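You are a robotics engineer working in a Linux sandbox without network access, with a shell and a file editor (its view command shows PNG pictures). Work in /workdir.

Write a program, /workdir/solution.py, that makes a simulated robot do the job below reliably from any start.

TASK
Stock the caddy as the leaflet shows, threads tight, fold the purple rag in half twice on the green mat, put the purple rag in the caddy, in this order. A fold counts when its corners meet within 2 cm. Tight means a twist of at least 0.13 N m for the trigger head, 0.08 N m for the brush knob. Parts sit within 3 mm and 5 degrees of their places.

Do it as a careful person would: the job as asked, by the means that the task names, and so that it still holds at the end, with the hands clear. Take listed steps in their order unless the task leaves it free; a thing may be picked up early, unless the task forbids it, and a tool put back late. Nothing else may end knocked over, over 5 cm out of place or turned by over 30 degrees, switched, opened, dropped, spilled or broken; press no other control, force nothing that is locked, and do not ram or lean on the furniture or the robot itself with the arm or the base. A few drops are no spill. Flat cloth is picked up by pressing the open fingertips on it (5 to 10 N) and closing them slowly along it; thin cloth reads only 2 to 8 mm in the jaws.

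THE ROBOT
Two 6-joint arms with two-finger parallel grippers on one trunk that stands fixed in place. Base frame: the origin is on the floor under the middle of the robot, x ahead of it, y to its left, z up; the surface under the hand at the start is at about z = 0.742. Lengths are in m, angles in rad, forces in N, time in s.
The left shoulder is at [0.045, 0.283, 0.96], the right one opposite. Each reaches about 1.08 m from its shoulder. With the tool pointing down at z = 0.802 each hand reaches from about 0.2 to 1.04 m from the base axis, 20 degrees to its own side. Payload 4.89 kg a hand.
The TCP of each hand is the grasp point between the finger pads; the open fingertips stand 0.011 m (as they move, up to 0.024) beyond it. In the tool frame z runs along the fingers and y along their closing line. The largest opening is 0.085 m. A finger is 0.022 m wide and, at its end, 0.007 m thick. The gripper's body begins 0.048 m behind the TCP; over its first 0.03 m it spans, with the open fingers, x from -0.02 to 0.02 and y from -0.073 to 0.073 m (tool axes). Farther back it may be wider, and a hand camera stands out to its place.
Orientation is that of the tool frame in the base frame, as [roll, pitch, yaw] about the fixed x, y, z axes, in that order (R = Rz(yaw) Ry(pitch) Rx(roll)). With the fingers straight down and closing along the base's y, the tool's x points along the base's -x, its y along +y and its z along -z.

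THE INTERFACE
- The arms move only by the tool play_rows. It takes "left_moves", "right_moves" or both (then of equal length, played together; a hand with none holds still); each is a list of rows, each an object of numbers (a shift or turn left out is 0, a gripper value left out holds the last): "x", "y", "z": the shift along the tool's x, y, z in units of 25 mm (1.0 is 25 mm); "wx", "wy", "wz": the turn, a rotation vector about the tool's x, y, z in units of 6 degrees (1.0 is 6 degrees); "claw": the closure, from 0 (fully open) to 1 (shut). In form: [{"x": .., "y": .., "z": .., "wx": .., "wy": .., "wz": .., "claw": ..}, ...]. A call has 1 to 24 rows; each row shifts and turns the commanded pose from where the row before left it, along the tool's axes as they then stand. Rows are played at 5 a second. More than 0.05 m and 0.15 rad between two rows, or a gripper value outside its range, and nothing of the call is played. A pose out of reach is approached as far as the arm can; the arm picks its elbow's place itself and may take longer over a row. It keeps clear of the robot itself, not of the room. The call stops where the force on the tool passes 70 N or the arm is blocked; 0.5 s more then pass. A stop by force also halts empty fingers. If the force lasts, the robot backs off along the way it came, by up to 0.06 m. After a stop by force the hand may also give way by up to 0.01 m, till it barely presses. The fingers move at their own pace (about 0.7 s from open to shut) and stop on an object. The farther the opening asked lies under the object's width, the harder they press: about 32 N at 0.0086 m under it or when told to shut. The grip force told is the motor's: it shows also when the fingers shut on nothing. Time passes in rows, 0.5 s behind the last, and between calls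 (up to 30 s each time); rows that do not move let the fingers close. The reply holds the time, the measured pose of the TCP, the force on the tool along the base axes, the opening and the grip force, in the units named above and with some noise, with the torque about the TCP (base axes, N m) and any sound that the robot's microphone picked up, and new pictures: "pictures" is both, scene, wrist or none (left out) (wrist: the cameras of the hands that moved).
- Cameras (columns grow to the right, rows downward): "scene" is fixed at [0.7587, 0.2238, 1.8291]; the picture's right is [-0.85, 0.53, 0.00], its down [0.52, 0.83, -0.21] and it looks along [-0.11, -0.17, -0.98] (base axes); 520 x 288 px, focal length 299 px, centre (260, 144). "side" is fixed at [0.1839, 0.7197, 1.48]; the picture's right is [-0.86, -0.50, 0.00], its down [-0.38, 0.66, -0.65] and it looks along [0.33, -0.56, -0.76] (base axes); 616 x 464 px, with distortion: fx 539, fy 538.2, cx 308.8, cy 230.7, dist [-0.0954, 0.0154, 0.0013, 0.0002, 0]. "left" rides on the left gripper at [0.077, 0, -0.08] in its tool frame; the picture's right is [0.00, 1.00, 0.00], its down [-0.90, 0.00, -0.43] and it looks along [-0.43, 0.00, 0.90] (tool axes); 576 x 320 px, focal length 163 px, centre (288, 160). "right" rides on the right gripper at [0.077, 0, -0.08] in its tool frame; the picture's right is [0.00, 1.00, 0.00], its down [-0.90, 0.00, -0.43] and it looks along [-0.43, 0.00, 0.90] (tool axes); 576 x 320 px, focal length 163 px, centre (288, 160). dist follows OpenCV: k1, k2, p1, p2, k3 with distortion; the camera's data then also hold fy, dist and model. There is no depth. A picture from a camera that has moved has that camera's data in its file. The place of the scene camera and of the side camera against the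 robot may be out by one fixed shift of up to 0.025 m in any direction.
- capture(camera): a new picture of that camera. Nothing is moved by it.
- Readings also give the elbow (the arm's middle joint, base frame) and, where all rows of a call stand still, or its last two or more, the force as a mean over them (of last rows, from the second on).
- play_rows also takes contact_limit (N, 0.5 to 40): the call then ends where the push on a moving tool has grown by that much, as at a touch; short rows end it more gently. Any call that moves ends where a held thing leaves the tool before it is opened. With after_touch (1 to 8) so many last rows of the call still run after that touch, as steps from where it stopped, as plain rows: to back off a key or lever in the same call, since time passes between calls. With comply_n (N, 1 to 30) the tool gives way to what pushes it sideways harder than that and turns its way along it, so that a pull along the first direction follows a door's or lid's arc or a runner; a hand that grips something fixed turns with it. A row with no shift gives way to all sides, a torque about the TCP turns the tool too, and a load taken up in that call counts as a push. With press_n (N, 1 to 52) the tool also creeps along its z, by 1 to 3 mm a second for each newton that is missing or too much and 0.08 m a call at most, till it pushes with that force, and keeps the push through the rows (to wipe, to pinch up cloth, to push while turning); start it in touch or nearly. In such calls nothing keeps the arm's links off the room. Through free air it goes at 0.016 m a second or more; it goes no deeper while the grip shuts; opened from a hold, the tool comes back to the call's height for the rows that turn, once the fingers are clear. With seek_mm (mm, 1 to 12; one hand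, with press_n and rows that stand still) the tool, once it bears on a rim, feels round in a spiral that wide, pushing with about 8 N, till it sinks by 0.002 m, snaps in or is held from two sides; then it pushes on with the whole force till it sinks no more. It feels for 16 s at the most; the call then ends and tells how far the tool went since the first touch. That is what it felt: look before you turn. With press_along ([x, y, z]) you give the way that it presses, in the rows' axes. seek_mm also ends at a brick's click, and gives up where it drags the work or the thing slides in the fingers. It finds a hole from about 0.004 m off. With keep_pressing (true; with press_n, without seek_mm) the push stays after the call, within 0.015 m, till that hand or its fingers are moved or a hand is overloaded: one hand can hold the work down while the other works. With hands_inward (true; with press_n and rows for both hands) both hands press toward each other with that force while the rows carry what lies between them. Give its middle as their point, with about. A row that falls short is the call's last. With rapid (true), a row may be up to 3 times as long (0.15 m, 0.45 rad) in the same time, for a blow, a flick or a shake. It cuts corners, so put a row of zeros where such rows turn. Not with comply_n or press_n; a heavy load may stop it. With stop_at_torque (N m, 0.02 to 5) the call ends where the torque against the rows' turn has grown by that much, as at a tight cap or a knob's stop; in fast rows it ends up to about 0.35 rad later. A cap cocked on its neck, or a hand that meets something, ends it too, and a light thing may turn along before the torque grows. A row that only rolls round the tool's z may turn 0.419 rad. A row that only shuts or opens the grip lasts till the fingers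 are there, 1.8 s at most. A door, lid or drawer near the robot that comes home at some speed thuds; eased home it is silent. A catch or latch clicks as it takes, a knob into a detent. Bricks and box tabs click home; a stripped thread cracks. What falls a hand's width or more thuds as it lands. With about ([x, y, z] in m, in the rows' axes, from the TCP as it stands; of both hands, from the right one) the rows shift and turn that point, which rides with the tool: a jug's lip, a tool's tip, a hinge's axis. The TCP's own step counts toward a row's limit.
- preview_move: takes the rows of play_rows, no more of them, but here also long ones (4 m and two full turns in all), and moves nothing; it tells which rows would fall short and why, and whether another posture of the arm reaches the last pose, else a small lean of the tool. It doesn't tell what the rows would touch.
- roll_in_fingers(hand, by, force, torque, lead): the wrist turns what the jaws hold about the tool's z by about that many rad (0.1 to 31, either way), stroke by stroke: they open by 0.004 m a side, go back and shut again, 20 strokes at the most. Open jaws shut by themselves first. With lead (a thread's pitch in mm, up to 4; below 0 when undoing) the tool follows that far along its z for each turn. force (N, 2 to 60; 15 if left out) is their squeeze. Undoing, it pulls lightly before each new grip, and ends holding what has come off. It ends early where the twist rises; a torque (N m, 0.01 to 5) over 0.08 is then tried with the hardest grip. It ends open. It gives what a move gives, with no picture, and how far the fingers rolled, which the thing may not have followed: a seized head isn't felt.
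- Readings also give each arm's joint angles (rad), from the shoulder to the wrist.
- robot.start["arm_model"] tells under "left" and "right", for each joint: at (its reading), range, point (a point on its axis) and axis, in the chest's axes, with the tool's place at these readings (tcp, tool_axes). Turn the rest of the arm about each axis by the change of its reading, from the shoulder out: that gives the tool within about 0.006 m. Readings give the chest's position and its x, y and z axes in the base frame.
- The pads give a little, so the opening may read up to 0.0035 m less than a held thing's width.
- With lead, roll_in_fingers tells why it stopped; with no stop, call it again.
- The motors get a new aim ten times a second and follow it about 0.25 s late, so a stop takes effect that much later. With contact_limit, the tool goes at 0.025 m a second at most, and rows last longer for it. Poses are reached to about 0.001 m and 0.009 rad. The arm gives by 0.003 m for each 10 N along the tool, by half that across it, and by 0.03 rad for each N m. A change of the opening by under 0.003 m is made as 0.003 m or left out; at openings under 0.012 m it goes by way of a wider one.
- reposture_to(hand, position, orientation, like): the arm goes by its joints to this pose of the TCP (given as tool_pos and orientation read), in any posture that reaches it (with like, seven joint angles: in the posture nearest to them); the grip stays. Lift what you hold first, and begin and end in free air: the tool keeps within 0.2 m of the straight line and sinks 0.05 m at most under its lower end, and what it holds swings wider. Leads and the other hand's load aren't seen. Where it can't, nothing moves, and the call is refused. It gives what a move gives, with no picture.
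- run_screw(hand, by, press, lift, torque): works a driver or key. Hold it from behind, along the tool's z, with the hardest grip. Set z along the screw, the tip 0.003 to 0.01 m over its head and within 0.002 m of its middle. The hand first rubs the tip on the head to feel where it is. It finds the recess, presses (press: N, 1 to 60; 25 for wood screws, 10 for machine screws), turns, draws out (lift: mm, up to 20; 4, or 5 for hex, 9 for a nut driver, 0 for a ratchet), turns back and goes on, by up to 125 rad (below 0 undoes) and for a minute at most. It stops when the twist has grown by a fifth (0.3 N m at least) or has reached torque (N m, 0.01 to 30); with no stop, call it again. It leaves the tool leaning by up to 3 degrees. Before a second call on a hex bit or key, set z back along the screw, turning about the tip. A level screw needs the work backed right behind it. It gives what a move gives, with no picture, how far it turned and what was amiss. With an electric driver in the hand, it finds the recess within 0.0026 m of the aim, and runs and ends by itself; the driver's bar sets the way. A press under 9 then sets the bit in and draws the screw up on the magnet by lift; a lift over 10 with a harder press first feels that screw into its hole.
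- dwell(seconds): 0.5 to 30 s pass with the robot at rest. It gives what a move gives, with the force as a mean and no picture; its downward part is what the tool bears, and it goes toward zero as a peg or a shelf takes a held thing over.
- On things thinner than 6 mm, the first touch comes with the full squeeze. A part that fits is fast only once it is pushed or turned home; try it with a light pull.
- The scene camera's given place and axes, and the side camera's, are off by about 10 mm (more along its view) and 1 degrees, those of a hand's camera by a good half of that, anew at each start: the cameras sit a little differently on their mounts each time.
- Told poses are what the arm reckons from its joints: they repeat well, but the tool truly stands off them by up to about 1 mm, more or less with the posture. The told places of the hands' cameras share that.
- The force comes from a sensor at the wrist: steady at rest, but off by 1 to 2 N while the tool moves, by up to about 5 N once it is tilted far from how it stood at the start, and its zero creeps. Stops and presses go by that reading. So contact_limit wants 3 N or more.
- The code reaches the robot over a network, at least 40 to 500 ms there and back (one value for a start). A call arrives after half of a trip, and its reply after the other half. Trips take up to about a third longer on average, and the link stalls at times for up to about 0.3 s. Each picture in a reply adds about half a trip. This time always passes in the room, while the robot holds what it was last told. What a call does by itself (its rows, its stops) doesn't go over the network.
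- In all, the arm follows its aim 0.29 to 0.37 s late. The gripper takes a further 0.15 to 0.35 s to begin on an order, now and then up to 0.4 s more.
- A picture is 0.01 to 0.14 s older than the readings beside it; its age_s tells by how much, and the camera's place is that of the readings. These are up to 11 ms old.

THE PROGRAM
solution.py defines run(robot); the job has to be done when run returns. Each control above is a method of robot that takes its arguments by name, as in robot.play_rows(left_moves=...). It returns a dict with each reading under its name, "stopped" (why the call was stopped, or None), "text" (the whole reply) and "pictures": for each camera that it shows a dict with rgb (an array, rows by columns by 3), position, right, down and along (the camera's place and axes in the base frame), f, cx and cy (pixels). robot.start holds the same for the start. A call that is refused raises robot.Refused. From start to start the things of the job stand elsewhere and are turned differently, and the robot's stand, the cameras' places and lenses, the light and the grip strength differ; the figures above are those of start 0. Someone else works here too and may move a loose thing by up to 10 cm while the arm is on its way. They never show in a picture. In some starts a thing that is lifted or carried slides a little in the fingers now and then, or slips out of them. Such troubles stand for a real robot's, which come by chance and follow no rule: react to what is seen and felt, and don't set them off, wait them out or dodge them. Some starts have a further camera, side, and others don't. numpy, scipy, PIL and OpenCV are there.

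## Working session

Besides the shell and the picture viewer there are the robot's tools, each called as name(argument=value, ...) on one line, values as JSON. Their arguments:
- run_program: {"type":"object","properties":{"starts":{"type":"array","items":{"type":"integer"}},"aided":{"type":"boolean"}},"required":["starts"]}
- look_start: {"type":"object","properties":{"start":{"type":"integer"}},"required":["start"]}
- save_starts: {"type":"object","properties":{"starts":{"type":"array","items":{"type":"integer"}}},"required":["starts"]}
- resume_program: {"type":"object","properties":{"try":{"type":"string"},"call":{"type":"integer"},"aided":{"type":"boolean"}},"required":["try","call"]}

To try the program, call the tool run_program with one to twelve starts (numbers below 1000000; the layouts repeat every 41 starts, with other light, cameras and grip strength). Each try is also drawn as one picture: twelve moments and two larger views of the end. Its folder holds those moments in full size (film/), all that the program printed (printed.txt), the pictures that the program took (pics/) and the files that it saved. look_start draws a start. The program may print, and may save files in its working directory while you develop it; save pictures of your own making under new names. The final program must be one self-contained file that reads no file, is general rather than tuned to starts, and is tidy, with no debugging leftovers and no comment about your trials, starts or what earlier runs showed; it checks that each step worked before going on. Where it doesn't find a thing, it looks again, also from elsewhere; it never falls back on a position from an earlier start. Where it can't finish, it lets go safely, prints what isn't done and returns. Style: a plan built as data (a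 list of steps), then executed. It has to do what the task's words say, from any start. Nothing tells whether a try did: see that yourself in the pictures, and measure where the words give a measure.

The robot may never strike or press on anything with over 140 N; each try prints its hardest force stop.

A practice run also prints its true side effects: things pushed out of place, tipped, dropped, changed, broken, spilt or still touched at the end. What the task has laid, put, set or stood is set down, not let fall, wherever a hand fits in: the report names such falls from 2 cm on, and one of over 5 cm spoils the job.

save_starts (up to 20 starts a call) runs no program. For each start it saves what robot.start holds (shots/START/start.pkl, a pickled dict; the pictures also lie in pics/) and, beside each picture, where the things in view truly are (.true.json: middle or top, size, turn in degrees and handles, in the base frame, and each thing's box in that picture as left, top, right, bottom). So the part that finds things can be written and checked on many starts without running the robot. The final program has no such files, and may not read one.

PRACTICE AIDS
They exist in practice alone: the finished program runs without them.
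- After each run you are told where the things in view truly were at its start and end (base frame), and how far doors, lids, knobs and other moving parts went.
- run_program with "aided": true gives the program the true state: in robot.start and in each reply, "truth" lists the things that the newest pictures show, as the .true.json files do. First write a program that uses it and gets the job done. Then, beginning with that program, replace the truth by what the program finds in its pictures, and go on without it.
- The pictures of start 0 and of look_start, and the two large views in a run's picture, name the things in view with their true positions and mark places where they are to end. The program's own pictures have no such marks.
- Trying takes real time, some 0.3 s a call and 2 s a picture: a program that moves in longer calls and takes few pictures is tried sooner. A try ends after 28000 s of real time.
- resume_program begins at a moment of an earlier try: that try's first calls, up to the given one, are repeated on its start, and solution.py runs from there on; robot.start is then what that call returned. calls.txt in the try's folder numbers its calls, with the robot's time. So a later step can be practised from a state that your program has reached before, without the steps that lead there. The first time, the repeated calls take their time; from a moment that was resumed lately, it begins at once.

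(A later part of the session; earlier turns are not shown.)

run_program(starts=[128,132,135,136,139,141,143,145,148,153,156,163], aided=true)

```text
start 128: the program ran to its end; ended at 2754 s after 1475 calls; force stops 0; side effects: none; picture: runs/025_start128/film.png
truly, at the start (base frame, m): square bottle middle [0.822, -0.472, 0.806], turned 113.0 degrees; dip tube middle [0.65, 0.3, 0.814], turned -90.0 degrees; seat brush middle [0.788, -0.351, 0.765], turned 158.0 degrees; roller handle middle [0.847, 0.196, 0.818], turned -89.0 degrees; lint roll middle [0.704, -0.449, 0.78], turned 83.0 degrees; roll cover middle [0.679, -0.285, 0.78], turned 37.0 degrees; trigger head middle [0.737, 0.3, 0.783], turned 0.0 degrees; brush knob middle [0.617, -0.113, 0.755], turned 151.0 degrees; purple rag middle [0.799, -0.168, 0.761], its own corners [[0.771, -0.161, 0.744], [0.737, -0.248, 0.78], [0.766, -0.275, 0.744], [0.914, -0.141, 0.744]], 37% lying open; green mat top [0.75, -0.11, 0.742], turned 90.0 degrees; caddy top [0.646, 0.044, 0.747], turned 90.0 degrees; caddy middle [0.688, 0.044, 0.766], turned -90.0 degrees; tank lid middle [0.735, 0.43, 0.756], turned -90.0 degrees; vent cap middle [0.625, 0.455, 0.753], turned -90.0 degrees; waste tank middle [0.86, 0.43, 0.79], turned -90.0 degrees; red lead middle [0.669, -0.644, 0.743]
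truly, at the end (base frame, m): square bottle middle [0.79, 0.152, 0.808], turned -90.0 degrees; dip tube middle [0.791, 0.16, 0.807], turned 141.0 degrees; seat brush middle [0.79, 0.039, 0.77], turned -91.0 degrees; roller handle middle [0.789, -0.025, 0.823], turned -129.0 degrees; lint roll middle [0.789, -0.025, 0.865], turned 116.0 degrees; roll cover middle [0.668, -0.432, 0.765], turned 71.0 degrees; trigger head middle [0.79, 0.233, 0.782], turned 86.0 degrees; brush knob middle [0.79, 0.039, 0.794], turned -163.0 degrees; purple rag middle [0.799, -0.168, 0.761], its own corners [[0.771, -0.161, 0.744], [0.737, -0.248, 0.78], [0.766, -0.275, 0.744], [0.914, -0.141, 0.744]], 37% lying open; green mat top [0.75, -0.11, 0.742], turned 90.0 degrees; caddy top [0.647, 0.045, 0.747], turned 90.0 degrees; motor cover middle [0.655, 0.635, 0.794], turned -90.0 degrees; vent cap middle [0.625, 0.455, 0.753], turned -90.0 degrees; foam filter middle [0.655, 0.545, 0.751], turned -90.0 degrees; red lead middle [0.669, -0.644, 0.743]
truly, parts that move: light switch rocker turns from -7 (shut) to 7 (open) degrees: 7 at the start, 7 to 7 on the way, 7 at the end
put in the brush: the brush is no longer where it was
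put in the lint roll: the lint roll doesn't go into its place
put in the roll cover: the roll cover doesn't go into its place
put in the roll cover: the fingers didn't close well on the roll cover
put in the roll cover: the fingers didn't close well on the roll cover
put in the roll cover: the fingers didn't close well on the roll cover
put in the roll cover: the fingers didn't close well on the roll cover
put in the roll cover: the roll cover doesn't go into its place
not done: put in the roll cover

start 132: the program ran to its end; ended at 2494 s after 1382 calls; force stops 0; side effects: none; picture: runs/025_start132/film.png
truly, at the start (base frame, m): square bottle middle [0.633, -0.297, 0.806], turned 172.0 degrees; dip tube middle [0.65, 0.4, 0.814], turned -90.0 degrees; seat brush middle [0.652, -0.401, 0.765], turned -173.0 degrees; roller handle middle [0.711, 0.379, 0.826], turned -97.0 degrees; lint roll middle [0.869, -0.192, 0.78], turned -129.0 degrees; roll cover middle [0.716, -0.182, 0.78], turned -91.0 degrees; trigger head middle [0.915, 0.355, 0.775], turned -93.0 degrees; brush knob middle [0.831, -0.341, 0.755], turned 11.0 degrees; purple rag middle [0.773, -0.034, 0.76], its own corners [[0.745, -0.016, 0.744], [0.699, -0.1, 0.776], [0.722, -0.142, 0.744], [0.894, -0.044, 0.744]], 37% lying open; green mat top [0.75, -0.01, 0.742], turned 90.0 degrees; caddy top [0.693, 0.235, 0.747], turned 90.0 degrees; red lead middle [0.669, -0.544, 0.743]; red plug middle [0.784, -0.521, 0.747], turned 90.0 degrees; red plug middle [0.784, -0.567, 0.747], turned 90.0 degrees; blue lead middle [0.669, -0.636, 0.743]; blue plug middle [0.784, -0.613, 0.747], turned 90.0 degrees
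truly, at the end (base frame, m): square bottle middle [0.837, 0.345, 0.807], turned -179.0 degrees; dip tube middle [0.837, 0.353, 0.807], turned 20.0 degrees; seat brush middle [0.837, 0.23, 0.77], turned -91.0 degrees; roller handle middle [0.837, 0.165, 0.823], turned -109.0 degrees; lint roll middle [0.837, 0.166, 0.865], turned -114.0 degrees; roll cover middle [0.615, -0.238, 0.765], turned -88.0 degrees; trigger head middle [0.836, 0.425, 0.781], turned 81.0 degrees; brush knob middle [0.837, 0.23, 0.794], turned 110.0 degrees; purple rag middle [0.773, -0.034, 0.76], its own corners [[0.745, -0.016, 0.744], [0.699, -0.1, 0.776], [0.722, -0.142, 0.744], [0.894, -0.044, 0.744]], 37% lying open; green mat top [0.75, -0.01, 0.742], turned 90.0 degrees; caddy top [0.694, 0.236, 0.747], turned 90.0 degrees; vent cap middle [0.625, 0.555, 0.753], turned -90.0 degrees; motor cover middle [0.655, 0.735, 0.794], turned -90.0 degrees; foam filter middle [0.655, 0.645, 0.751], turned -90.0 degrees; red lead middle [0.669, -0.544, 0.743]; blue lead middle [0.669, -0.636, 0.743]
put in the lint roll: the lint roll slipped from the right hand
put in the roll cover: the roll cover doesn't go into its place
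put in the roll cover: the fingers didn't close well on the roll cover
put in the roll cover: the fingers didn't close well on the roll cover
put in the roll cover: the fingers didn't close well on the roll cover
put in the roll cover: the fingers didn't close well on the roll cover
put in the roll cover: the fingers didn't close well on the roll cover
not done: put in the roll cover

start 135: the program ran to its end; ended at 1286 s after 461 calls; force stops 0; side effects: none; picture: runs/025_start135/film.png
truly, at the start (base frame, m): square bottle middle [0.624, -0.317, 0.806], turned -144.0 degrees; dip tube middle [0.45, 0.4, 0.814], turned -90.0 degrees; seat brush middle [0.491, -0.304, 0.765], turned -26.0 degrees; roller handle middle [0.597, 0.508, 0.765], turned 176.0 degrees; lint roll middle [0.422, -0.419, 0.78], turned 152.0 degrees; roll cover middle [0.405, -0.342, 0.78], turned 80.0 degrees; trigger head middle [0.745, 0.429, 0.775], turned 118.0 degrees; brush knob middle [0.397, -0.21, 0.755], turned -130.0 degrees; purple rag middle [0.601, -0.098, 0.758], its own corners [[0.572, -0.081, 0.744], [0.509, -0.143, 0.779], [0.545, -0.205, 0.744], [0.756, -0.065, 0.744]], 42% lying open; green mat top [0.55, -0.01, 0.742], turned 90.0 degrees; caddy top [0.546, 0.22, 0.747], turned 105.0 degrees; caddy middle [0.587, 0.231, 0.766], turned -75.0 degrees; red plug middle [0.584, -0.521, 0.747], turned 90.0 degrees; chair kit leaflet middle [0.894, -0.009, 0.873], turned -93.0 degrees; red lead middle [0.469, -0.544, 0.743]; red plug middle [0.584, -0.567, 0.747], turned 90.0 degrees
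truly, at the end (base frame, m): square bottle middle [0.669, 0.321, 0.811], turned -76.0 degrees; dip tube middle [0.668, 0.321, 0.819], turned -126.0 degrees; seat brush middle [0.491, -0.304, 0.765], turned -26.0 degrees; roller handle middle [0.597, 0.508, 0.765], turned 176.0 degrees; lint roll middle [0.422, -0.419, 0.78], turned 152.0 degrees; roll cover middle [0.405, -0.342, 0.78], turned 80.0 degrees; trigger head middle [0.738, 0.435, 0.776], turned 126.0 degrees; brush knob middle [0.397, -0.21, 0.755], turned -130.0 degrees; purple rag middle [0.601, -0.098, 0.758], its own corners [[0.572, -0.081, 0.744], [0.509, -0.143, 0.779], [0.545, -0.205, 0.744], [0.756, -0.065, 0.744]], 42% lying open; green mat top [0.55, -0.01, 0.742], turned 90.0 degrees; caddy top [0.546, 0.221, 0.747], turned 104.0 degrees; vent cap middle [0.425, 0.555, 0.753], turned -90.0 degrees; motor cover middle [0.455, 0.735, 0.794], turned -90.0 degrees; red lead middle [0.469, -0.544, 0.743]; foam filter middle [0.455, 0.645, 0.751], turned -90.0 degrees; blue lead middle [0.469, -0.636, 0.743]
put in the bottle: the caddy is not to be found
screw on the trigger head: the caddy is not to be found
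screw on the trigger head: the caddy is not to be found
screw on the trigger head: the caddy is not to be found
screw on the trigger head: the caddy is not to be found
screw on the trigger head: the caddy is not to be found
screw on the trigger head: the caddy is not to be found
not done: screw on the trigger head; put in the brush; screw on the brush knob; put in the roller handle; put in the lint roll; put in the roll cover

start 136: the program did not end by itself; ended at 36382 s after 22273 calls; force stops 0; side effects: none; picture: runs/025_start136/film.png
truly, at the start (base frame, m): square bottle middle [0.653, -0.154, 0.806], turned 74.0 degrees; dip tube middle [0.45, 0.45, 0.814], turned -90.0 degrees; seat brush middle [0.542, -0.276, 0.765], turned 25.0 degrees; roller handle middle [0.637, 0.2, 0.818], turned -11.0 degrees; lint roll middle [0.405, -0.098, 0.78], turned -6.0 degrees; roll cover middle [0.679, -0.339, 0.78], turned -125.0 degrees; trigger head middle [0.648, 0.312, 0.775], turned -67.0 degrees; brush knob middle [0.615, -0.275, 0.755], turned 101.0 degrees; purple rag middle [0.599, -0.018, 0.761], its own corners [[0.571, -0.012, 0.744], [0.536, -0.099, 0.78], [0.565, -0.125, 0.744], [0.714, 0.009, 0.744]], 37% lying open; green mat top [0.55, 0.04, 0.742], turned 90.0 degrees; caddy top [0.477, 0.291, 0.747], turned 6.0 degrees; torch middle [0.774, -0.5, 0.883], turned -90.0 degrees; caddy middle [0.481, 0.249, 0.766], turned -174.0 degrees; red plug middle [0.584, -0.471, 0.747], turned 90.0 degrees; waste tank middle [0.66, 0.58, 0.79], turned -90.0 degrees; red plug middle [0.584, -0.517, 0.747], turned 90.0 degrees
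truly, at the end (base frame, m): square bottle middle [0.569, 0.161, 0.811], turned 98.0 degrees; dip tube middle [0.57, 0.161, 0.819], turned -112.0 degrees; seat brush middle [0.499, 0.15, 0.77], turned 8.0 degrees; roller handle middle [0.637, 0.2, 0.818], turned -11.0 degrees; lint roll middle [0.405, -0.098, 0.78], turned -6.0 degrees; roll cover middle [0.679, -0.339, 0.78], turned -125.0 degrees; trigger head middle [0.586, 0.164, 0.894], turned -172.0 degrees; brush knob middle [0.524, 0.171, 0.79], turned 170.0 degrees; purple rag middle [0.599, -0.018, 0.761], its own corners [[0.571, -0.012, 0.744], [0.536, -0.099, 0.78], [0.565, -0.125, 0.744], [0.714, 0.009, 0.744]], 37% lying open; green mat top [0.55, 0.04, 0.742], turned 90.0 degrees; caddy top [0.483, 0.293, 0.747], turned 8.0 degrees; caddy middle [0.489, 0.252, 0.766], turned -172.0 degrees; vent cap middle [0.425, 0.605, 0.753], turned -90.0 degrees; foam filter middle [0.455, 0.695, 0.751], turned -90.0 degrees; tank lid middle [0.535, 0.58, 0.756], turned -90.0 degrees; motor cover middle [0.455, 0.785, 0.794], turned -90.0 degrees
put in the brush: the brush slipped from the right hand
put in the brush: the brush is no longer where it was
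put in the brush: the brush is no longer where it was

start 139: the program ran to its end; ended at 3509 s after 1687 calls; force stops 1, the hardest at 70 N; side effects: none; picture: runs/025_start139/film.png
truly, at the start (base frame, m): square bottle middle [0.628, -0.122, 0.806], turned -9.0 degrees; dip tube middle [0.65, 0.35, 0.814], turned -90.0 degrees; seat brush middle [0.604, -0.201, 0.765], turned -106.0 degrees; roller handle middle [0.945, 0.038, 0.818], turned 55.0 degrees; lint roll middle [0.814, -0.346, 0.78], turned -13.0 degrees; roll cover middle [0.655, -0.286, 0.78], turned 77.0 degrees; trigger head middle [0.941, 0.275, 0.775], turned 122.0 degrees; brush knob middle [0.863, -0.411, 0.755], turned -161.0 degrees; purple rag middle [0.807, -0.129, 0.758], its own corners [[0.774, -0.117, 0.744], [0.744, -0.207, 0.782], [0.772, -0.243, 0.744], [0.927, -0.079, 0.744]], 41% lying open; green mat top [0.75, -0.06, 0.742], turned 90.0 degrees; caddy top [0.693, 0.185, 0.747], turned 90.0 degrees; caddy middle [0.735, 0.185, 0.766], turned -90.0 degrees
truly, at the end (base frame, m): square bottle middle [0.737, 0.135, 0.781], turned 177.0 degrees; dip tube middle [0.737, 0.127, 0.781], turned 147.0 degrees; seat brush middle [0.838, 0.181, 0.77], turned 89.0 degrees; roller handle middle [0.838, 0.116, 0.823], turned 58.0 degrees; lint roll middle [0.838, 0.116, 0.865], turned 23.0 degrees; roll cover middle [0.591, -0.064, 0.765], turned 109.0 degrees; trigger head middle [0.723, 0.052, 0.771], turned 1.0 degrees; brush knob middle [0.838, 0.181, 0.794], turned -29.0 degrees; purple rag middle [0.807, -0.129, 0.758], its own corners [[0.774, -0.117, 0.744], [0.744, -0.207, 0.782], [0.772, -0.243, 0.744], [0.927, -0.079, 0.744]],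 41% lying open; green mat top [0.75, -0.06, 0.742], turned 90.0 degrees; caddy top [0.695, 0.186, 0.747], turned 90.0 degrees; vent cap middle [0.625, 0.505, 0.753], turned -90.0 degrees; motor cover middle [0.655, 0.685, 0.794], turned -90.0 degrees; foam filter middle [0.655, 0.595, 0.751], turned -90.0 degrees; red lead middle [0.669, -0.594, 0.743]
truly, parts that move: light switch rocker turns from -7 (shut) to 7 (open) degrees: 7 at the start, 7 to 7 on the way, 7 at the end
put in the brush: an arm was stopped on its way (stopped in row 14 (left hand): the force on the tool passed its limit at 70 N (the readings are from after the stop); the commanded pose is now the measured one)
put in the roll cover: the roll cover doesn't go into its place
put in the roll cover: the roll cover doesn't go into its place
put in the roll cover: the roll cover doesn't go into its place
put in the roll cover: the roll cover doesn't go into its place
put in the roll cover: the roll cover doesn't go into its place
put in the roll cover: the roll cover doesn't go into its place
not done: put in the roll cover

start 141: the program ran to its end; ended at 2810 s after 1453 calls; force stops 0; side effects: none; picture: runs/025_start141/film.png
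truly, at the start (base frame, m): square bottle middle [0.437, 0.043, 0.806], turned 91.0 degrees; dip tube middle [0.45, 0.45, 0.814], turned -90.0 degrees; seat brush middle [0.654, -0.283, 0.765], turned 85.0 degrees; roller handle middle [0.805, 0.21, 0.795], turned -54.0 degrees; lint roll middle [0.408, -0.257, 0.78], turned 75.0 degrees; roll cover middle [0.618, -0.21, 0.78], turned -117.0 degrees; trigger head middle [0.515, 0.467, 0.783], turned -178.0 degrees; brush knob middle [0.537, -0.287, 0.755], turned -29.0 degrees; purple rag middle [0.599, -0.018, 0.761], its own corners [[0.571, -0.012, 0.744], [0.536, -0.099, 0.78], [0.565, -0.125, 0.744], [0.714, 0.009, 0.744]], 37% lying open; green mat top [0.55, 0.04, 0.742], turned 90.0 degrees; caddy top [0.559, 0.277, 0.747], turned -66.0 degrees; waste tank middle [0.66, 0.58, 0.79], turned -90.0 degrees; caddy middle [0.521, 0.26, 0.766], turned 114.0 degrees; tank lid middle [0.535, 0.58, 0.756], turned -90.0 degrees; torch middle [0.774, -0.5, 0.883], turned -90.0 degrees; brush nozzle middle [0.645, 0.665, 0.791], turned 0.0 degrees
truly, at the end (base frame, m): square bottle middle [0.456, 0.159, 0.811], turned 112.0 degrees; dip tube middle [0.457, 0.159, 0.819], turned -96.0 degrees; seat brush middle [0.428, 0.224, 0.77], turned -67.0 degrees; roller handle middle [0.402, 0.284, 0.823], turned 39.0 degrees; lint roll middle [0.402, 0.284, 0.865], turned 127.0 degrees; roll cover middle [0.475, -0.277, 0.765], turned -91.0 degrees; trigger head middle [0.463, 0.143, 0.894], turned 115.0 degrees; brush knob middle [0.428, 0.224, 0.794], turned 1.0 degrees; purple rag middle [0.599, -0.018, 0.761], its own corners [[0.571, -0.012, 0.744], [0.536, -0.099, 0.78], [0.565, -0.125, 0.744], [0.714, 0.009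, 0.744]], 37% lying open; green mat top [0.55, 0.04, 0.742], turned 90.0 degrees; caddy top [0.561, 0.277, 0.747], turned -66.0 degrees; vent cap middle [0.425, 0.605, 0.753], turned -90.0 degrees; blue lead middle [0.469, -0.586, 0.743]; red lead middle [0.469, -0.494, 0.743]; foam filter middle [0.455, 0.695, 0.751], turned -90.0 degrees; yellow lead middle [0.469, -0.678, 0.743]
truly, parts that move: light switch rocker turns from -7 (shut) to 7 (open) degrees: 7 at the start, 7 to 7 on the way, 7 at the end
put in the roller handle: the caddy is not to be found
put in the roller handle: the caddy is not to be found
put in the roller handle: the caddy is not to be found
put in the roller handle: the caddy is not to be found
put in the roll cover: the roll cover doesn't go into its place
put in the roll cover: the fingers didn't close well on the roll cover
put in the roll cover: the fingers didn't close well on the roll cover
put in the roll cover: the fingers didn't close well on the roll cover
put in the roll cover: the fingers didn't close well on the roll cover
put in the roll cover: the fingers didn't close well on the roll cover
not done: put in the roll cover

start 143: the program ran to its end; ended at 2194 s after 1186 calls; force stops 0; side effects: none; picture: runs/025_start143/film.png
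truly, at the start (base frame, m): square bottle middle [0.831, -0.186, 0.806], turned -16.0 degrees; dip tube middle [0.55, 0.45, 0.814], turned -90.0 degrees; seat brush middle [0.551, -0.33, 0.765], turned 39.0 degrees; roller handle middle [0.718, 0.521, 0.812], turned 30.0 degrees; lint roll middle [0.538, -0.196, 0.78], turned 28.0 degrees; roll cover middle [0.703, -0.221, 0.78], turned -173.0 degrees; trigger head middle [0.625, 0.516, 0.756], turned -173.0 degrees; brush knob middle [0.501, 0.009, 0.755], turned -32.0 degrees; purple rag middle [0.699, -0.018, 0.761], its own corners [[0.671, -0.012, 0.744], [0.636, -0.099, 0.78], [0.665, -0.125, 0.744], [0.814, 0.009, 0.744]], 37% lying open; green mat top [0.65, 0.04, 0.742], turned 90.0 degrees; caddy top [0.645, 0.219, 0.747], turned 93.0 degrees; caddy middle [0.687, 0.221, 0.766], turned -87.0 degrees; red plug middle [0.684, -0.471, 0.747], turned 90.0 degrees; waste tank middle [0.76, 0.58, 0.79], turned -90.0 degrees; torch middle [0.874, -0.5, 0.883], turned -90.0 degrees; tank lid middle [0.634, 0.581, 0.756], turned -94.0 degrees
truly, at the end (base frame, m): square bottle middle [0.784, 0.295, 0.811], turned 2.0 degrees; dip tube middle [0.784, 0.295, 0.819], turned -149.0 degrees; seat brush middle [0.788, 0.224, 0.77], turned -88.0 degrees; roller handle middle [0.793, 0.16, 0.823], turned -58.0 degrees; lint roll middle [0.793, 0.16, 0.865], turned 63.0 degrees; roll cover middle [0.794, 0.159, 0.867], turned -146.0 degrees; trigger head middle [0.784, 0.313, 0.894], turned -90.0 degrees; brush knob middle [0.788, 0.224, 0.794], turned 47.0 degrees; purple rag middle [0.699, -0.018, 0.761], its own corners [[0.671, -0.012, 0.744], [0.636, -0.099, 0.78], [0.665, -0.125, 0.744], [0.814, 0.009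, 0.744]], 37% lying open; green mat top [0.65, 0.04, 0.742], turned 90.0 degrees; caddy top [0.645, 0.221, 0.747], turned 93.0 degrees; vent cap middle [0.525, 0.605, 0.753], turned -90.0 degrees; blue lead middle [0.569, -0.586, 0.743]; red lead middle [0.569, -0.494, 0.743]; foam filter middle [0.555, 0.695, 0.751], turned -90.0 degrees; motor cover middle [0.555, 0.785, 0.794], turned -90.0 degrees
screw on the trigger head: the trigger head doesn't go into its place
the job is done

start 145: the program ran to its end; ended at 623 s after 196 calls; force stops 0; side effects: none; picture: runs/025_start145/film.png
truly, at the start (base frame, m): square bottle middle [0.534, -0.231, 0.806], turned 107.0 degrees; dip tube middle [0.55, 0.5, 0.814], turned -90.0 degrees; seat brush middle [0.743, -0.267, 0.765], turned -177.0 degrees; roller handle middle [0.952, 0.567, 0.76], turned 98.0 degrees; lint roll middle [0.695, -0.341, 0.78], turned -89.0 degrees; roll cover middle [0.627, -0.288, 0.78], turned -121.0 degrees; trigger head middle [0.729, 0.564, 0.755], turned 177.0 degrees; brush knob middle [0.562, 0.067, 0.755], turned -99.0 degrees; purple rag middle [0.685, -0.008, 0.759], its own corners [[0.651, 0.009, 0.744], [0.609, -0.072, 0.782], [0.65, -0.122, 0.744], [0.815, 0.034, 0.744]], 41% lying open; green mat top [0.65, 0.09, 0.742], turned 90.0 degrees; caddy top [0.643, 0.32, 0.747], turned 66.0 degrees; red plug middle [0.684, -0.421, 0.747], turned 90.0 degrees; caddy middle [0.681, 0.303, 0.766], turned -114.0 degrees; torch middle [0.874, -0.45, 0.883], turned -90.0 degrees; red lead middle [0.569, -0.444, 0.743]; red plug middle [0.684, -0.467, 0.747], turned 90.0 degrees
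truly, at the end (base frame, m): square bottle middle [0.8, 0.323, 0.811], turned 156.0 degrees; dip tube middle [0.8, 0.322, 0.819], turned -148.0 degrees; seat brush middle [0.743, -0.267, 0.765], turned -177.0 degrees; roller handle middle [0.952, 0.567, 0.76], turned 98.0 degrees; lint roll middle [0.695, -0.341, 0.78], turned -89.0 degrees; roll cover middle [0.627, -0.288, 0.78], turned -121.0 degrees; trigger head middle [0.729, 0.564, 0.755], turned 177.0 degrees; brush knob middle [0.562, 0.067, 0.755], turned -99.0 degrees; purple rag middle [0.685, -0.008, 0.759], its own corners [[0.651, 0.009, 0.744], [0.609, -0.072, 0.782], [0.65, -0.122, 0.744], [0.815, 0.034, 0.744]], 41% lying open; green mat top [0.65, 0.09, 0.742], turned 90.0 degrees; caddy top [0.643, 0.32, 0.747], turned 66.0 degrees; vent cap middle [0.525, 0.655, 0.753], turned -90.0 degrees; blue lead middle [0.569, -0.536, 0.743]; yellow lead middle [0.569, -0.628, 0.743]; red lead middle [0.569, -0.444, 0.743]; foam filter middle [0.555, 0.745, 0.751], turned -90.0 degrees
truly, parts that move: light switch rocker turns from -7 (shut) to 7 (open) degrees: 7 at the start, 7 to 7 on the way, 7 at the end
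screw on the trigger head: no hand can get at the trigger head
screw on the trigger head: no hand can get at the trigger head
screw on the trigger head: no hand can get at the trigger head
screw on the trigger head: no hand can get at the trigger head
screw on the trigger head: no hand can get at the trigger head
screw on the trigger head: no hand can get at the trigger head
not done: screw on the trigger head; put in the brush; screw on the brush knob; put in the roller handle; put in the lint roll; put in the roll cover

start 148: the program ran to its end; ended at 2931 s after 1540 calls; force stops 0; side effects: none; picture: runs/025_start148/film.png
truly, at the start (base frame, m): square bottle middle [0.787, -0.279, 0.806], turned 59.0 degrees; dip tube middle [0.6, 0.4, 0.814], turned -90.0 degrees; seat brush middle [0.587, -0.287, 0.765], turned -66.0 degrees; roller handle middle [0.954, 0.126, 0.796], turned 161.0 degrees; lint roll middle [0.547, -0.153, 0.78], turned -103.0 degrees; roll cover middle [0.635, -0.149, 0.78], turned -95.0 degrees; trigger head middle [0.673, 0.462, 0.755], turned 114.0 degrees; brush knob middle [0.622, -0.384, 0.755], turned 5.0 degrees; purple rag middle [0.761, -0.089, 0.758], its own corners [[0.727, -0.084, 0.744], [0.708, -0.19, 0.759], [0.748, -0.208, 0.744], [0.86, -0.049, 0.744]], 42% lying open; green mat top [0.7, -0.01, 0.742], turned 90.0 degrees; caddy top [0.706, 0.247, 0.747], turned 13.0 degrees; caddy middle [0.716, 0.206, 0.766], turned -167.0 degrees; red lead middle [0.619, -0.544, 0.743]; red plug middle [0.734, -0.521, 0.747], turned 90.0 degrees
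truly, at the end (base frame, m): square bottle middle [0.803, 0.123, 0.811], turned -79.0 degrees; dip tube middle [0.802, 0.123, 0.819], turned -98.0 degrees; seat brush middle [0.733, 0.107, 0.77], turned 12.0 degrees; roller handle middle [0.67, 0.092, 0.823], turned 164.0 degrees; lint roll middle [0.669, 0.091, 0.865], turned -106.0 degrees; roll cover middle [0.671, 0.092, 0.867], turned -76.0 degrees; trigger head middle [0.82, 0.126, 0.894], turned -169.0 degrees; brush knob middle [0.733, 0.107, 0.794], turned 64.0 degrees; purple rag middle [0.761, -0.089, 0.758], its own corners [[0.727, -0.084, 0.744], [0.708, -0.19, 0.759], [0.748, -0.208, 0.744], [0.86, -0.049, 0.744]], 42% lying open; green mat top [0.7, -0.01, 0.742], turned 90.0 degrees; caddy top [0.706, 0.247, 0.747], turned 13.0 degrees; vent cap middle [0.575, 0.555, 0.753], turned -90.0 degrees; motor cover middle [0.605, 0.735, 0.794], turned -90.0 degrees; foam filter middle [0.605, 0.645, 0.751], turned -90.0 degrees; red lead middle [0.619, -0.544, 0.743]; blue lead middle [0.619, -0.636, 0.743]
put in the bottle: the bottle slipped from the right hand
screw on the trigger head: the fingers didn't close well on the trigger head
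screw on the trigger head: the fingers didn't close well on the trigger head
screw on the trigger head: the trigger head slipped from the left hand
put in the brush: the brush slipped from the right hand
put in the brush: the brush is no longer where it was
put in the roll cover: the roll cover doesn't go into its place
put in the roll cover: the roll cover doesn't go into its place
the job is done

start 153: the program ran to its end; ended at 1009 s after 358 calls; force stops 0; side effects: none; picture: runs/025_start153/film.png
truly, at the start (base frame, m): square bottle middle [0.574, -0.131, 0.806], turned -172.0 degrees; dip tube middle [0.5, 0.5, 0.814], turned -90.0 degrees; seat brush middle [0.528, -0.262, 0.765], turned 133.0 degrees; roller handle middle [0.674, 0.521, 0.826], turned 47.0 degrees; lint roll middle [0.526, 0.11, 0.78], turned -124.0 degrees; roll cover middle [0.476, 0.012, 0.78], turned 76.0 degrees; trigger head middle [0.825, 0.536, 0.769], turned -170.0 degrees; brush knob middle [0.66, -0.146, 0.755], turned 169.0 degrees; purple rag middle [0.66, 0.008, 0.757], its own corners [[0.622, 0.022, 0.744], [0.606, -0.079, 0.767], [0.646, -0.117, 0.744], [0.803, 0.089, 0.745]], 46% lying open; green mat top [0.6, 0.09, 0.742], turned 90.0 degrees; caddy top [0.616, 0.354, 0.747], turned 6.0 degrees; caddy middle [0.621, 0.312, 0.766], turned -174.0 degrees; tank lid middle [0.585, 0.63, 0.756], turned -90.0 degrees; waste tank middle [0.71, 0.63, 0.79], turned -90.0 degrees; vent cap middle [0.475, 0.655, 0.753], turned -90.0 degrees; brush nozzle middle [0.695, 0.715, 0.791], turned 0.0 degrees
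truly, at the end (base frame, m): square bottle middle [0.698, 0.218, 0.811], turned -84.0 degrees; dip tube middle [0.698, 0.218, 0.819], turned -112.0 degrees; seat brush middle [0.622, 0.204, 0.776], turned -173.0 degrees; roller handle middle [0.674, 0.521, 0.826], turned 47.0 degrees; lint roll middle [0.526, 0.11, 0.78], turned -124.0 degrees; roll cover middle [0.476, 0.012, 0.78], turned 76.0 degrees; trigger head middle [0.715, 0.22, 0.894], turned -174.0 degrees; brush knob middle [0.66, -0.146, 0.755], turned 169.0 degrees; purple rag middle [0.66, 0.008, 0.757], its own corners [[0.622, 0.022, 0.744], [0.606, -0.079, 0.767], [0.646, -0.117, 0.744], [0.803, 0.089, 0.745]], 46% lying open; green mat top [0.6, 0.09, 0.742], turned 90.0 degrees; caddy top [0.617, 0.353, 0.747], turned 6.0 degrees; vent cap middle [0.475, 0.655, 0.753], turned -90.0 degrees; blue lead middle [0.519, -0.536, 0.743]; yellow lead middle [0.519, -0.628, 0.743]; red lead middle [0.519, -0.444, 0.743]; foam filter middle [0.505, 0.745, 0.751], turned -90.0 degrees
put in the brush: the brush is no longer where it was
put in the brush: the brush slipped from the left hand
put in the brush: the brush slipped from the right hand
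put in the brush: no hand can get at the brush
put in the brush: no hand can get at the brush
put in the brush: no hand can get at the brush
not done: put in the brush; screw on the brush knob; put in the roller handle; put in the lint roll; put in the roll cover

start 156: the program ran to its end; ended at 881 s after 310 calls; force stops 0; side effects: none; picture: runs/025_start156/film.png
truly, at the start (base frame, m): square bottle middle [0.785, -0.365, 0.806], turned -60.0 degrees; dip tube middle [0.6, 0.3, 0.814], turned -90.0 degrees; seat brush middle [0.576, -0.338, 0.765], turned 139.0 degrees; roller handle middle [0.878, 0.322, 0.818], turned 93.0 degrees; lint roll middle [0.858, -0.281, 0.78], turned 123.0 degrees; roll cover middle [0.591, -0.453, 0.78], turned -58.0 degrees; trigger head middle [0.723, 0.301, 0.784], turned -4.0 degrees; brush knob middle [0.742, -0.467, 0.755], turned -12.0 degrees; purple rag middle [0.738, -0.203, 0.757], its own corners [[0.709, -0.182, 0.744], [0.668, -0.272, 0.779], [0.688, -0.316, 0.744], [0.892, -0.154, 0.746]], 43% lying open; green mat top [0.7, -0.11, 0.742], turned 90.0 degrees; caddy top [0.692, 0.118, 0.747], turned 72.0 degrees; caddy middle [0.732, 0.105, 0.766], turned -108.0 degrees; red lead middle [0.619, -0.644, 0.743]; red plug middle [0.734, -0.621, 0.747], turned 90.0 degrees; tank lid middle [0.685, 0.43, 0.756], turned -90.0 degrees; vent cap middle [0.575, 0.455, 0.753], turned -90.0 degrees
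truly, at the end (base frame, m): square bottle middle [0.848, 0.138, 0.811], turned -18.0 degrees; dip tube middle [0.848, 0.139, 0.819], turned -56.0 degrees; seat brush middle [0.576, -0.338, 0.765], turned 139.0 degrees; roller handle middle [0.878, 0.322, 0.818], turned 93.0 degrees; lint roll middle [0.858, -0.281, 0.78], turned 123.0 degrees; roll cover middle [0.591, -0.453, 0.78], turned -58.0 degrees; trigger head middle [0.721, 0.307, 0.784], turned -2.0 degrees; brush knob middle [0.742, -0.467, 0.755], turned -12.0 degrees; purple rag middle [0.738, -0.203, 0.757], its own corners [[0.709, -0.182, 0.744], [0.668, -0.272, 0.779], [0.688, -0.316, 0.744], [0.892, -0.154, 0.746]], 43% lying open; green mat top [0.7, -0.11, 0.742], turned 90.0 degrees; caddy top [0.692, 0.118, 0.747], turned 72.0 degrees; motor cover middle [0.605, 0.635, 0.794], turned -90.0 degrees; vent cap middle [0.575, 0.455, 0.753], turned -90.0 degrees; foam filter middle [0.605, 0.545, 0.751], turned -90.0 degrees; red lead middle [0.619, -0.644, 0.743]; blue lead middle [0.619, -0.736, 0.743]
screw on the trigger head: the caddy is not to be found
screw on the trigger head: the caddy is not to be found
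screw on the trigger head: the caddy is not to be found
screw on the trigger head: the caddy is not to be found
screw on the trigger head: the caddy is not to be found
screw on the trigger head: the caddy is not to be found
not done: screw on the trigger head; put in the brush; screw on the brush knob; put in the roller handle; put in the lint roll; put in the roll cover

start 163: the program ran to its end; ended at 2886 s after 1580 calls; force stops 0; side effects: none; picture: runs/025_start163/film.png
truly, at the start (base frame, m): square bottle middle [0.657, -0.216, 0.806], turned 112.0 degrees; dip tube middle [0.5, 0.5, 0.814], turned -90.0 degrees; seat brush middle [0.563, -0.113, 0.765], turned 144.0 degrees; roller handle middle [0.695, 0.573, 0.811], turned 149.0 degrees; lint roll middle [0.515, -0.023, 0.78], turned 4.0 degrees; roll cover middle [0.737, -0.15, 0.78], turned 57.0 degrees; trigger head middle [0.799, 0.384, 0.775], turned -60.0 degrees; brush knob middle [0.739, -0.304, 0.755], turned -65.0 degrees; purple rag middle [0.649, 0.032, 0.761], its own corners [[0.621, 0.038, 0.744], [0.586, -0.049, 0.78], [0.615, -0.075, 0.744], [0.764, 0.059, 0.744]], 37% lying open; green mat top [0.6, 0.09, 0.742], turned 90.0 degrees; caddy top [0.543, 0.335, 0.747], turned 90.0 degrees; caddy middle [0.585, 0.335, 0.766], turned -90.0 degrees; chair kit leaflet middle [0.95, 0.19, 0.873], turned -91.0 degrees; waste tank middle [0.71, 0.63, 0.79], turned -90.0 degrees; tank lid middle [0.585, 0.63, 0.756], turned -90.0 degrees; red plug middle [0.634, -0.421, 0.747], turned 90.0 degrees
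truly, at the end (base frame, m): square bottle middle [0.684, 0.446, 0.807], turned -177.0 degrees; dip tube middle [0.684, 0.454, 0.806], turned 160.0 degrees; seat brush middle [0.686, 0.329, 0.77], turned -91.0 degrees; roller handle middle [0.686, 0.264, 0.823], turned 47.0 degrees; lint roll middle [0.686, 0.263, 0.865], turned 19.0 degrees; roll cover middle [0.619, -0.249, 0.765], turned 91.0 degrees; trigger head middle [0.679, 0.526, 0.781], turned 64.0 degrees; brush knob middle [0.686, 0.329, 0.794], turned 24.0 degrees; purple rag middle [0.649, 0.032, 0.761], its own corners [[0.621, 0.038, 0.744], [0.586, -0.049, 0.78], [0.615, -0.075, 0.744], [0.764, 0.059, 0.744]], 37% lying open; green mat top [0.6, 0.09, 0.742], turned 90.0 degrees; caddy top [0.544, 0.335, 0.747], turned 90.0 degrees; vent cap middle [0.475, 0.655, 0.753], turned -90.0 degrees; blue lead middle [0.519, -0.536, 0.743]; yellow lead middle [0.519, -0.628, 0.743]; red lead middle [0.519, -0.444, 0.743]; foam filter middle [0.505, 0.745, 0.751], turned -90.0 degrees
truly, parts that move: light switch rocker turns from -7 (shut) to 7 (open) degrees: 7 at the start, 7 to 7 on the way, 7 at the end
put in the roll cover: the roll cover doesn't go into its place
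put in the roll cover: the roll cover doesn't go into its place
put in the roll cover: the roll cover doesn't go into its place
put in the roll cover: the roll cover doesn't go into its place
put in the roll cover: the roll cover doesn't go into its place
put in the roll cover: the roll cover doesn't go into its place
not done: put in the roll cover
```

```bash
cd /workdir
grep -h "STOPPED\|SOUND" runs/025*/dev.txt | cut -d' ' -f4- | sed 's/row [0-9]*/row N/; s/^v[0-9]* //' | cut -c1-230 | sort | uniq -c | sort -rn | head -20; grep -H END runs/025*/dev.txt
```

```text
     11 STOPPED stopped in row N (right hand): the held thing left the tool; the commanded pose is now the measured one
      7 SOUND heard: thud
      2 STOPPED stopped in row N (left hand): the held thing left the tool; the commanded pose is now the measured one
      1 STOPPED stopped in row N (left hand): the force on the tool passed its limit at 70 N (the readings are from after the stop); the commanded pose is now the measured one
runs/025_start128/dev.txt:2754 #1475 v215 END real 3549 cpu 405
runs/025_start132/dev.txt:2494 #1382 v190 END real 2919 cpu 287
runs/025_start135/dev.txt:1286 #461 v204 END real 2298 cpu 587
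runs/025_start139/dev.txt:3509 #1687 v234 END real 4636 cpu 423
runs/025_start141/dev.txt:2810 #1453 v248 END real 3435 cpu 430
runs/025_start143/dev.txt:2194 #1186 v114 END real 2602 cpu 209
runs/025_start145/dev.txt: 623 #196 v95 END real 1632 cpu 385
runs/025_start148/dev.txt:2930 #1540 v253 END real 4378 cpu 573
runs/025_start153/dev.txt:1009 #358 v150 END real 1877 cpu 413
runs/025_start156/dev.txt: 880 #310 v138 END real 1787 cpu 369
runs/025_start163/dev.txt:2886 #1580 v189 END real 3576 cpu 249
```

```bash
cd /workdir; cat > tools/lg.sh <<'E'
#!/bin/bash
# lg.sh run from-pattern [n]
awk -v p="$2" '$0~p{f=1} f' runs/$1/dev.txt | grep -v "found .* n10" | sed 's/  */ /g; s/ tilt 0\/0//g; s/merit /m/; s/score /s/; s/; the commanded.*//' | cut -c1-${4:-150} | head -${3:-40}
E
chmod +x tools/lg.sh; tools/lg.sh 025_start163 "== screw on the trigger" 45; echo ......; tools/lg.sh 025_start163 "== screw on the brush knob" 200 | awk 'NR<12 || NR%4==0' | head -24;  echo ......; tools/lg.sh 025_start163 "== put in the roll cover" 20
```

```text
 202 #78 v30 ===== screw on the trigger head
 214 #84 v33 found trigger head n3 m0.63 [0.798 0.384 0.775] tilt 6 err [-0.8 -0.4 -0.3] tilt 6/5
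 214 #84 v33 carry left cost 1.74 rank 0 slant 6>0 home True [0.804 0.368 0.741] [0.686 0.4 0.862]
 231 #88 v34 check trigger head n1 m0.55 s0.69/133 gap 0.8 [-0.2 0.4 0.6] err [-1. 0.1 0.3] tilt 6/5
 235 #90 v34 take True [-0.4 0.7 -0.2] 0.0181 0.018000000000000002
 235 #91 v35 in hand grip s0.61/70 drift [0.4 1.4] 0.0deg | assumed err [ 0.1 -0.2 0.4] tilt 6/5 | fit err [ 0.5 -0.6 1.7] tilt 6/5
 239 #93 v36 in hand 0.60 s0.64/70 drift [ 0.3 -0. ] -0.3deg | assumed err [-0.6 -0.1 0.9] tilt 0/3 | fit err [-0.3 -0.5 0.9] tilt 0/3
 239 #93 v36 check caddy n1 m0.59 s0.78/725 gap 0.4 [-0.2 -0.3 0. ] err [-0.8 -1.5] yaw 0.1
 246 #96 v36 peck 0 left -2.1 at [-0.4 -0. ] [ 0.6 -0.2 0.4]
 246 #96 v36 arc 1.4000000000000001 4.3
 250 #97 v36 stroke True total 80 z 123.3 [0.4 0.1 1.7] [0.14 0.04 0.02] 0.0181 yaw -65
 268 #104 v36 stroke True total 260 z 122.6 [2.6 0. 4.7] [ 0.33 -0.22 0.03] 0.0181 yaw 114
 287 #111 v36 stroke True total 441 z 120.4 [1.3 0.8 3.9] [ 0.12 -0.18 0.05] 0.0181 yaw -66
 305 #118 v36 stroke True total 620 z 118.6 [ 0.6 -1.2 3.6] [0.15 0.06 0.03] 0.0181 yaw 114
 326 #125 v36 stroke False total 734 z 118.8 [-0.2 0.4 2.5] [ 0. 0.06 -0.01] 0.0181 yaw 0
 327 #126 v36 firm [ 0.02 -0.02 0.09]
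 328 #127 v36 firm [ 0.03 -0.03 0.22]
 341 #135 v39 found caddy n3 m0.64 [0.585 0.334 0.766] tilt 0 err [-0.4 -1. ] yaw 0.1
 341 #135 v39 check trigger head n3 m0.46 s0.65/337 gap 2.0 [-0.2 -0.4 -1.7] err [-0.2 0.7 -0.9]
 341 #135 v39 ===== put in the brush
 362 #142 v42 found brush n3 m0.63 [ 0.564 -0.113 0.765] tilt 0 err [ 1. 0.5 -0.4]
 362 #142 v42 carry left cost 2.50 rank 0 slant 0>0 home True [ 0.564 -0.113 0.742] [0.686 0.329 0.747]
 380 #147 v43 check brush n1 m0.47 s0.49/194 gap 2.7 [ 0.7 -1.3 -2.1] err [ 1.7 -0.8 -2.5]
 394 #153 v46 found brush n3 m0.64 [ 0.562 -0.114 0.765] tilt 0 err [-1.1 -1.1 -0.2]
 408 #156 v46 take True [ 0.5 -0.4 -0. ] 0.07 0.069
 408 #157 v47 in hand grip s0.69/164 drift [-2.1 2.5] 3.0deg | assumed err [-0.6 0.5 0.4] | fit err [-2.7 0.3 2.9] tilt 2/0
 415 #160 v48 in hand 0.59 s0.76/163 drift [-1.1 2.3] 3.0deg | assumed err [-0.2 -0.5 -0.2] | fit err [-1.3 -0.6 2.1] tilt 2/0
 415 #160 v48 check caddy n1 m0.53 s0.67/544 gap 0.1 [ 0. 0.1 -0. ] err [-0.4 -0.9] yaw 0.1
 422 #163 v48 peck 0 left -0.3 at [ 0.3 -0. ] [0. 0.6 1. ]
 436 #171 v51 found caddy n3 m0.65 [0.584 0.334 0.766] tilt 0 err [-0.7 -1.5] yaw 0.0
 436 #171 v51 check brush n3 m0.65 s0.71/468 gap 2.6 [-0.9 -0.9 -1.9] err [-1.3 -1.1 -1.9] tilt 1/0
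 436 #171 v51 ===== screw on the brush knob
 455 #178 v54 found brush knob n3 m0.77 [ 0.74 -0.303 0.755] tilt 0 err [ 0.8 0.8 -0.4]
 455 #178 v54 carry right cost 1.68 rank 0 slant 0>0 home False [ 0.74 -0.303 0.742] [ 0.561 -0.251 0.742]
 471 #181 v55 check brush knob n1 m0.70 s0.78/62 gap 0.8 [ 0.3 -0.4 -0.5] err [ 1.1 0.3 -1. ]
 476 #183 v55 take True [ 0. -0.4 -0.5] 0.0276 0.0277
 476 #184 v56 in hand grip s0.96/23 drift [-1.4 1.8] -1.3deg | assumed err [-0.9 0.4 0.4] | fit err [-2.3 0.3 2.3] tilt 1/0
 480 #186 v57 in hand 0.79 s0.97/23 drift [-0.7 1.5] -1.2deg | assumed err [-0.6 0.4 0.3] | fit err [-1.3 0.4 1.9] tilt 1/0
 483 #187 v57 set down at -0.4
 500 #195 v60 found brush knob n3 m0.75 [ 0.561 -0.251 0.755] tilt 0 err [ 1. 1.1 -0.4]
 500 #195 v60 carry left cost 2.21 rank 0 slant 0>0 home True [ 0.561 -0.251 0.742] [0.686 0.329 0.781]
 519 #200 v61 check brush knob n1 m0.70 s0.78/62 gap 2.2 [-1. -1.9 -0.3] err [ 0. -0.8 -0.8]
 523 #202 v61 take True [ 0.1 0.5 -0.6] 0.0276 0.0277
 523 #203 v62 in hand grip s0.57/23 drift [-2.3 2.2] -1.6deg | assumed err [0. 0.5 0.4] tilt 0/1 | fit err [-2.2 0.5 2.6] tilt 1/1
 530 #206 v63 in hand 0.63 s0.91/23 drift [-0. 1.4] -1.1deg | assumed err [-0.6 -0.1 0.3] tilt 0/1 | fit err [-0.7 -0.2 1.7] tilt 0/1
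......
 436 #171 v51 ===== screw on the brush knob
 455 #178 v54 found brush knob n3 m0.77 [ 0.74 -0.303 0.755] tilt 0 err [ 0.8 0.8 -0.4]
 455 #178 v54 carry right cost 1.68 rank 0 slant 0>0 home False [ 0.74 -0.303 0.742] [ 0.561 -0.251 0.742]
 471 #181 v55 check brush knob n1 m0.70 s0.78/62 gap 0.8 [ 0.3 -0.4 -0.5] err [ 1.1 0.3 -1. ]
 476 #183 v55 take True [ 0. -0.4 -0.5] 0.0276 0.0277
 476 #184 v56 in hand grip s0.96/23 drift [-1.4 1.8] -1.3deg | assumed err [-0.9 0.4 0.4] | fit err [-2.3 0.3 2.3] tilt 1/0
 480 #186 v57 in hand 0.79 s0.97/23 drift [-0.7 1.5] -1.2deg | assumed err [-0.6 0.4 0.3] | fit err [-1.3 0.4 1.9] tilt 1/0
 483 #187 v57 set down at -0.4
 500 #195 v60 found brush knob n3 m0.75 [ 0.561 -0.251 0.755] tilt 0 err [ 1. 1.1 -0.4]
 500 #195 v60 carry left cost 2.21 rank 0 slant 0>0 home True [ 0.561 -0.251 0.742] [0.686 0.329 0.781]
 519 #200 v61 check brush knob n1 m0.70 s0.78/62 gap 2.2 [-1. -1.9 -0.3] err [ 0. -0.8 -0.8]
 523 #202 v61 take True [ 0.1 0.5 -0.6] 0.0276 0.0277
 536 #209 v63 peck 0 left -1.1 at [0.2 0.5] [0.3 0.4 0.7]
 549 #218 v63 stroke True total 29 z 43.4 [ 0.1 -0.8 3.3] [0.11 0.05 0.03] 0.0276 yaw 112
 571 #234 v63 stroke True total 74 z 43.0 [-0.9 0.4 4.9] [-0.06 0.01 0.02] 0.0272 yaw 66
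 594 #250 v63 stroke True total 120 z 42.4 [-1.1 -0.5 5.2] [0.08 0.02 0.03] 0.0272 yaw 20
 617 #266 v63 stroke True total 166 z 41.5 [-0.1 -0.7 3.3] [0.08 0.01 0.05] 0.0276 yaw -26
 640 #282 v63 stroke True total 212 z 44.3 [-0.6 0.1 4.3] [-0.02 0.08 0.03] 0.0276 yaw -72
 663 #298 v63 stroke True total 258 z 42.5 [-2. -0.3 7.7] [ 0.06 -0.03 0.03] 0.0276 yaw -118
 687 #314 v63 stroke True total 304 z 41.0 [-0.1 -0.3 3. ] [0.04 0.06 0.03] 0.0276 yaw -163
 710 #330 v63 stroke True total 350 z 40.5 [-1.1 -0.3 4.7] [0.05 0.04 0.03] 0.0276 yaw 151
 734 #346 v63 stroke True total 395 z 40.8 [ 0. -1. 2.6] [0.12 0.05 0.04] 0.0276 yaw 105
 757 #362 v63 stroke True total 441 z 40.9 [-1.1 -0.2 5.1] [0.02 0.03 0.03] 0.0276 yaw 59
 781 #378 v63 stroke True total 487 z 41.0 [-1.5 -1. 7.6] [0.13 0.06 0.04] 0.0276 yaw 13
......
1798 #1031 v84 ===== put in the roll cover
1818 #1038 v87 found roll cover n3 m0.66 [ 0.738 -0.149 0.78 ] tilt 0 err [ 1. 1. -0.4]
1818 #1038 v87 carry left cost 2.26 rank 0 slant 15>14 home True [ 0.738 -0.149 0.741] [0.687 0.263 0.829]
1837 #1043 v88 check roll cover n1 m0.61 s0.70/140 gap 2.9 [ 0.4 -2.6 -0.6] err [ 1.4 -1.6 -1. ]
1842 #1045 v88 take True [ 0.1 -0.4 -0.1] 0.0433 0.0461
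1842 #1046 v89 in hand grip s0.62/82 drift [-2.1 0.7] -0.9deg | assumed err [ 0.1 -0.3 0.4] | fit err [-2. -0.7 1.1]
1846 #1048 v90 in hand 0.60 s0.61/81 drift [-0.5 0.2] -0.4deg | assumed err [ 0. -0.3 1.1] | fit err [-0.5 -0.3 1.3]
1846 #1048 v90 check caddy n1 m0.57 s0.75/542 gap 1.1 [ 1.1 -0.1 0. ] err [ 0.4 -1.8] yaw 0.1
1852 #1051 v90 peck 0 left 73.4 at [ 1. -0.5] [0.2 0. 0.3]
1854 #1052 v90 press left 73.1 [0.3 0.1 3.8] rim [-13. -31.] 0.0433
1857 #1054 v90 peck 1 left 73.4 at [1.3 0.9] [0.1 0.3 0. ]
1859 #1055 v90 press left 73.2 [0. 0.3 5.4] rim [-12. -11.] 0.0433
1862 #1057 v90 peck 2 left 73.7 at [2.3 1.3] [-0.3 0. 0.5]
1864 #1058 v90 press left 73.5 [0.2 0.2 5.5] rim [-20. -12.] 0.0433
1866 #1060 v90 peck 3 left 73.6 at [3.7 2.2] [0.8 0.2 1. ]
1868 #1061 v90 press left 72.7 [0.5 0.3 5.1] rim [-37. -28.] 0.0433
1871 #1063 v90 peck 4 left 73.4 at [3.4 3.1] [0.8 0.5 1.3]
1873 #1064 v90 press left 72.9 [0.6 0.3 4. ] rim [-40. -43.] 0.0433
1875 #1066 v90 peck 5 left 73.5 at [4. 3.9] [ 1. -0.1 1.4]
1877 #1067 v90 press left 72.6 [ 0.7 -0.7 5.1] rim [-38. 6.] 0.0433
```

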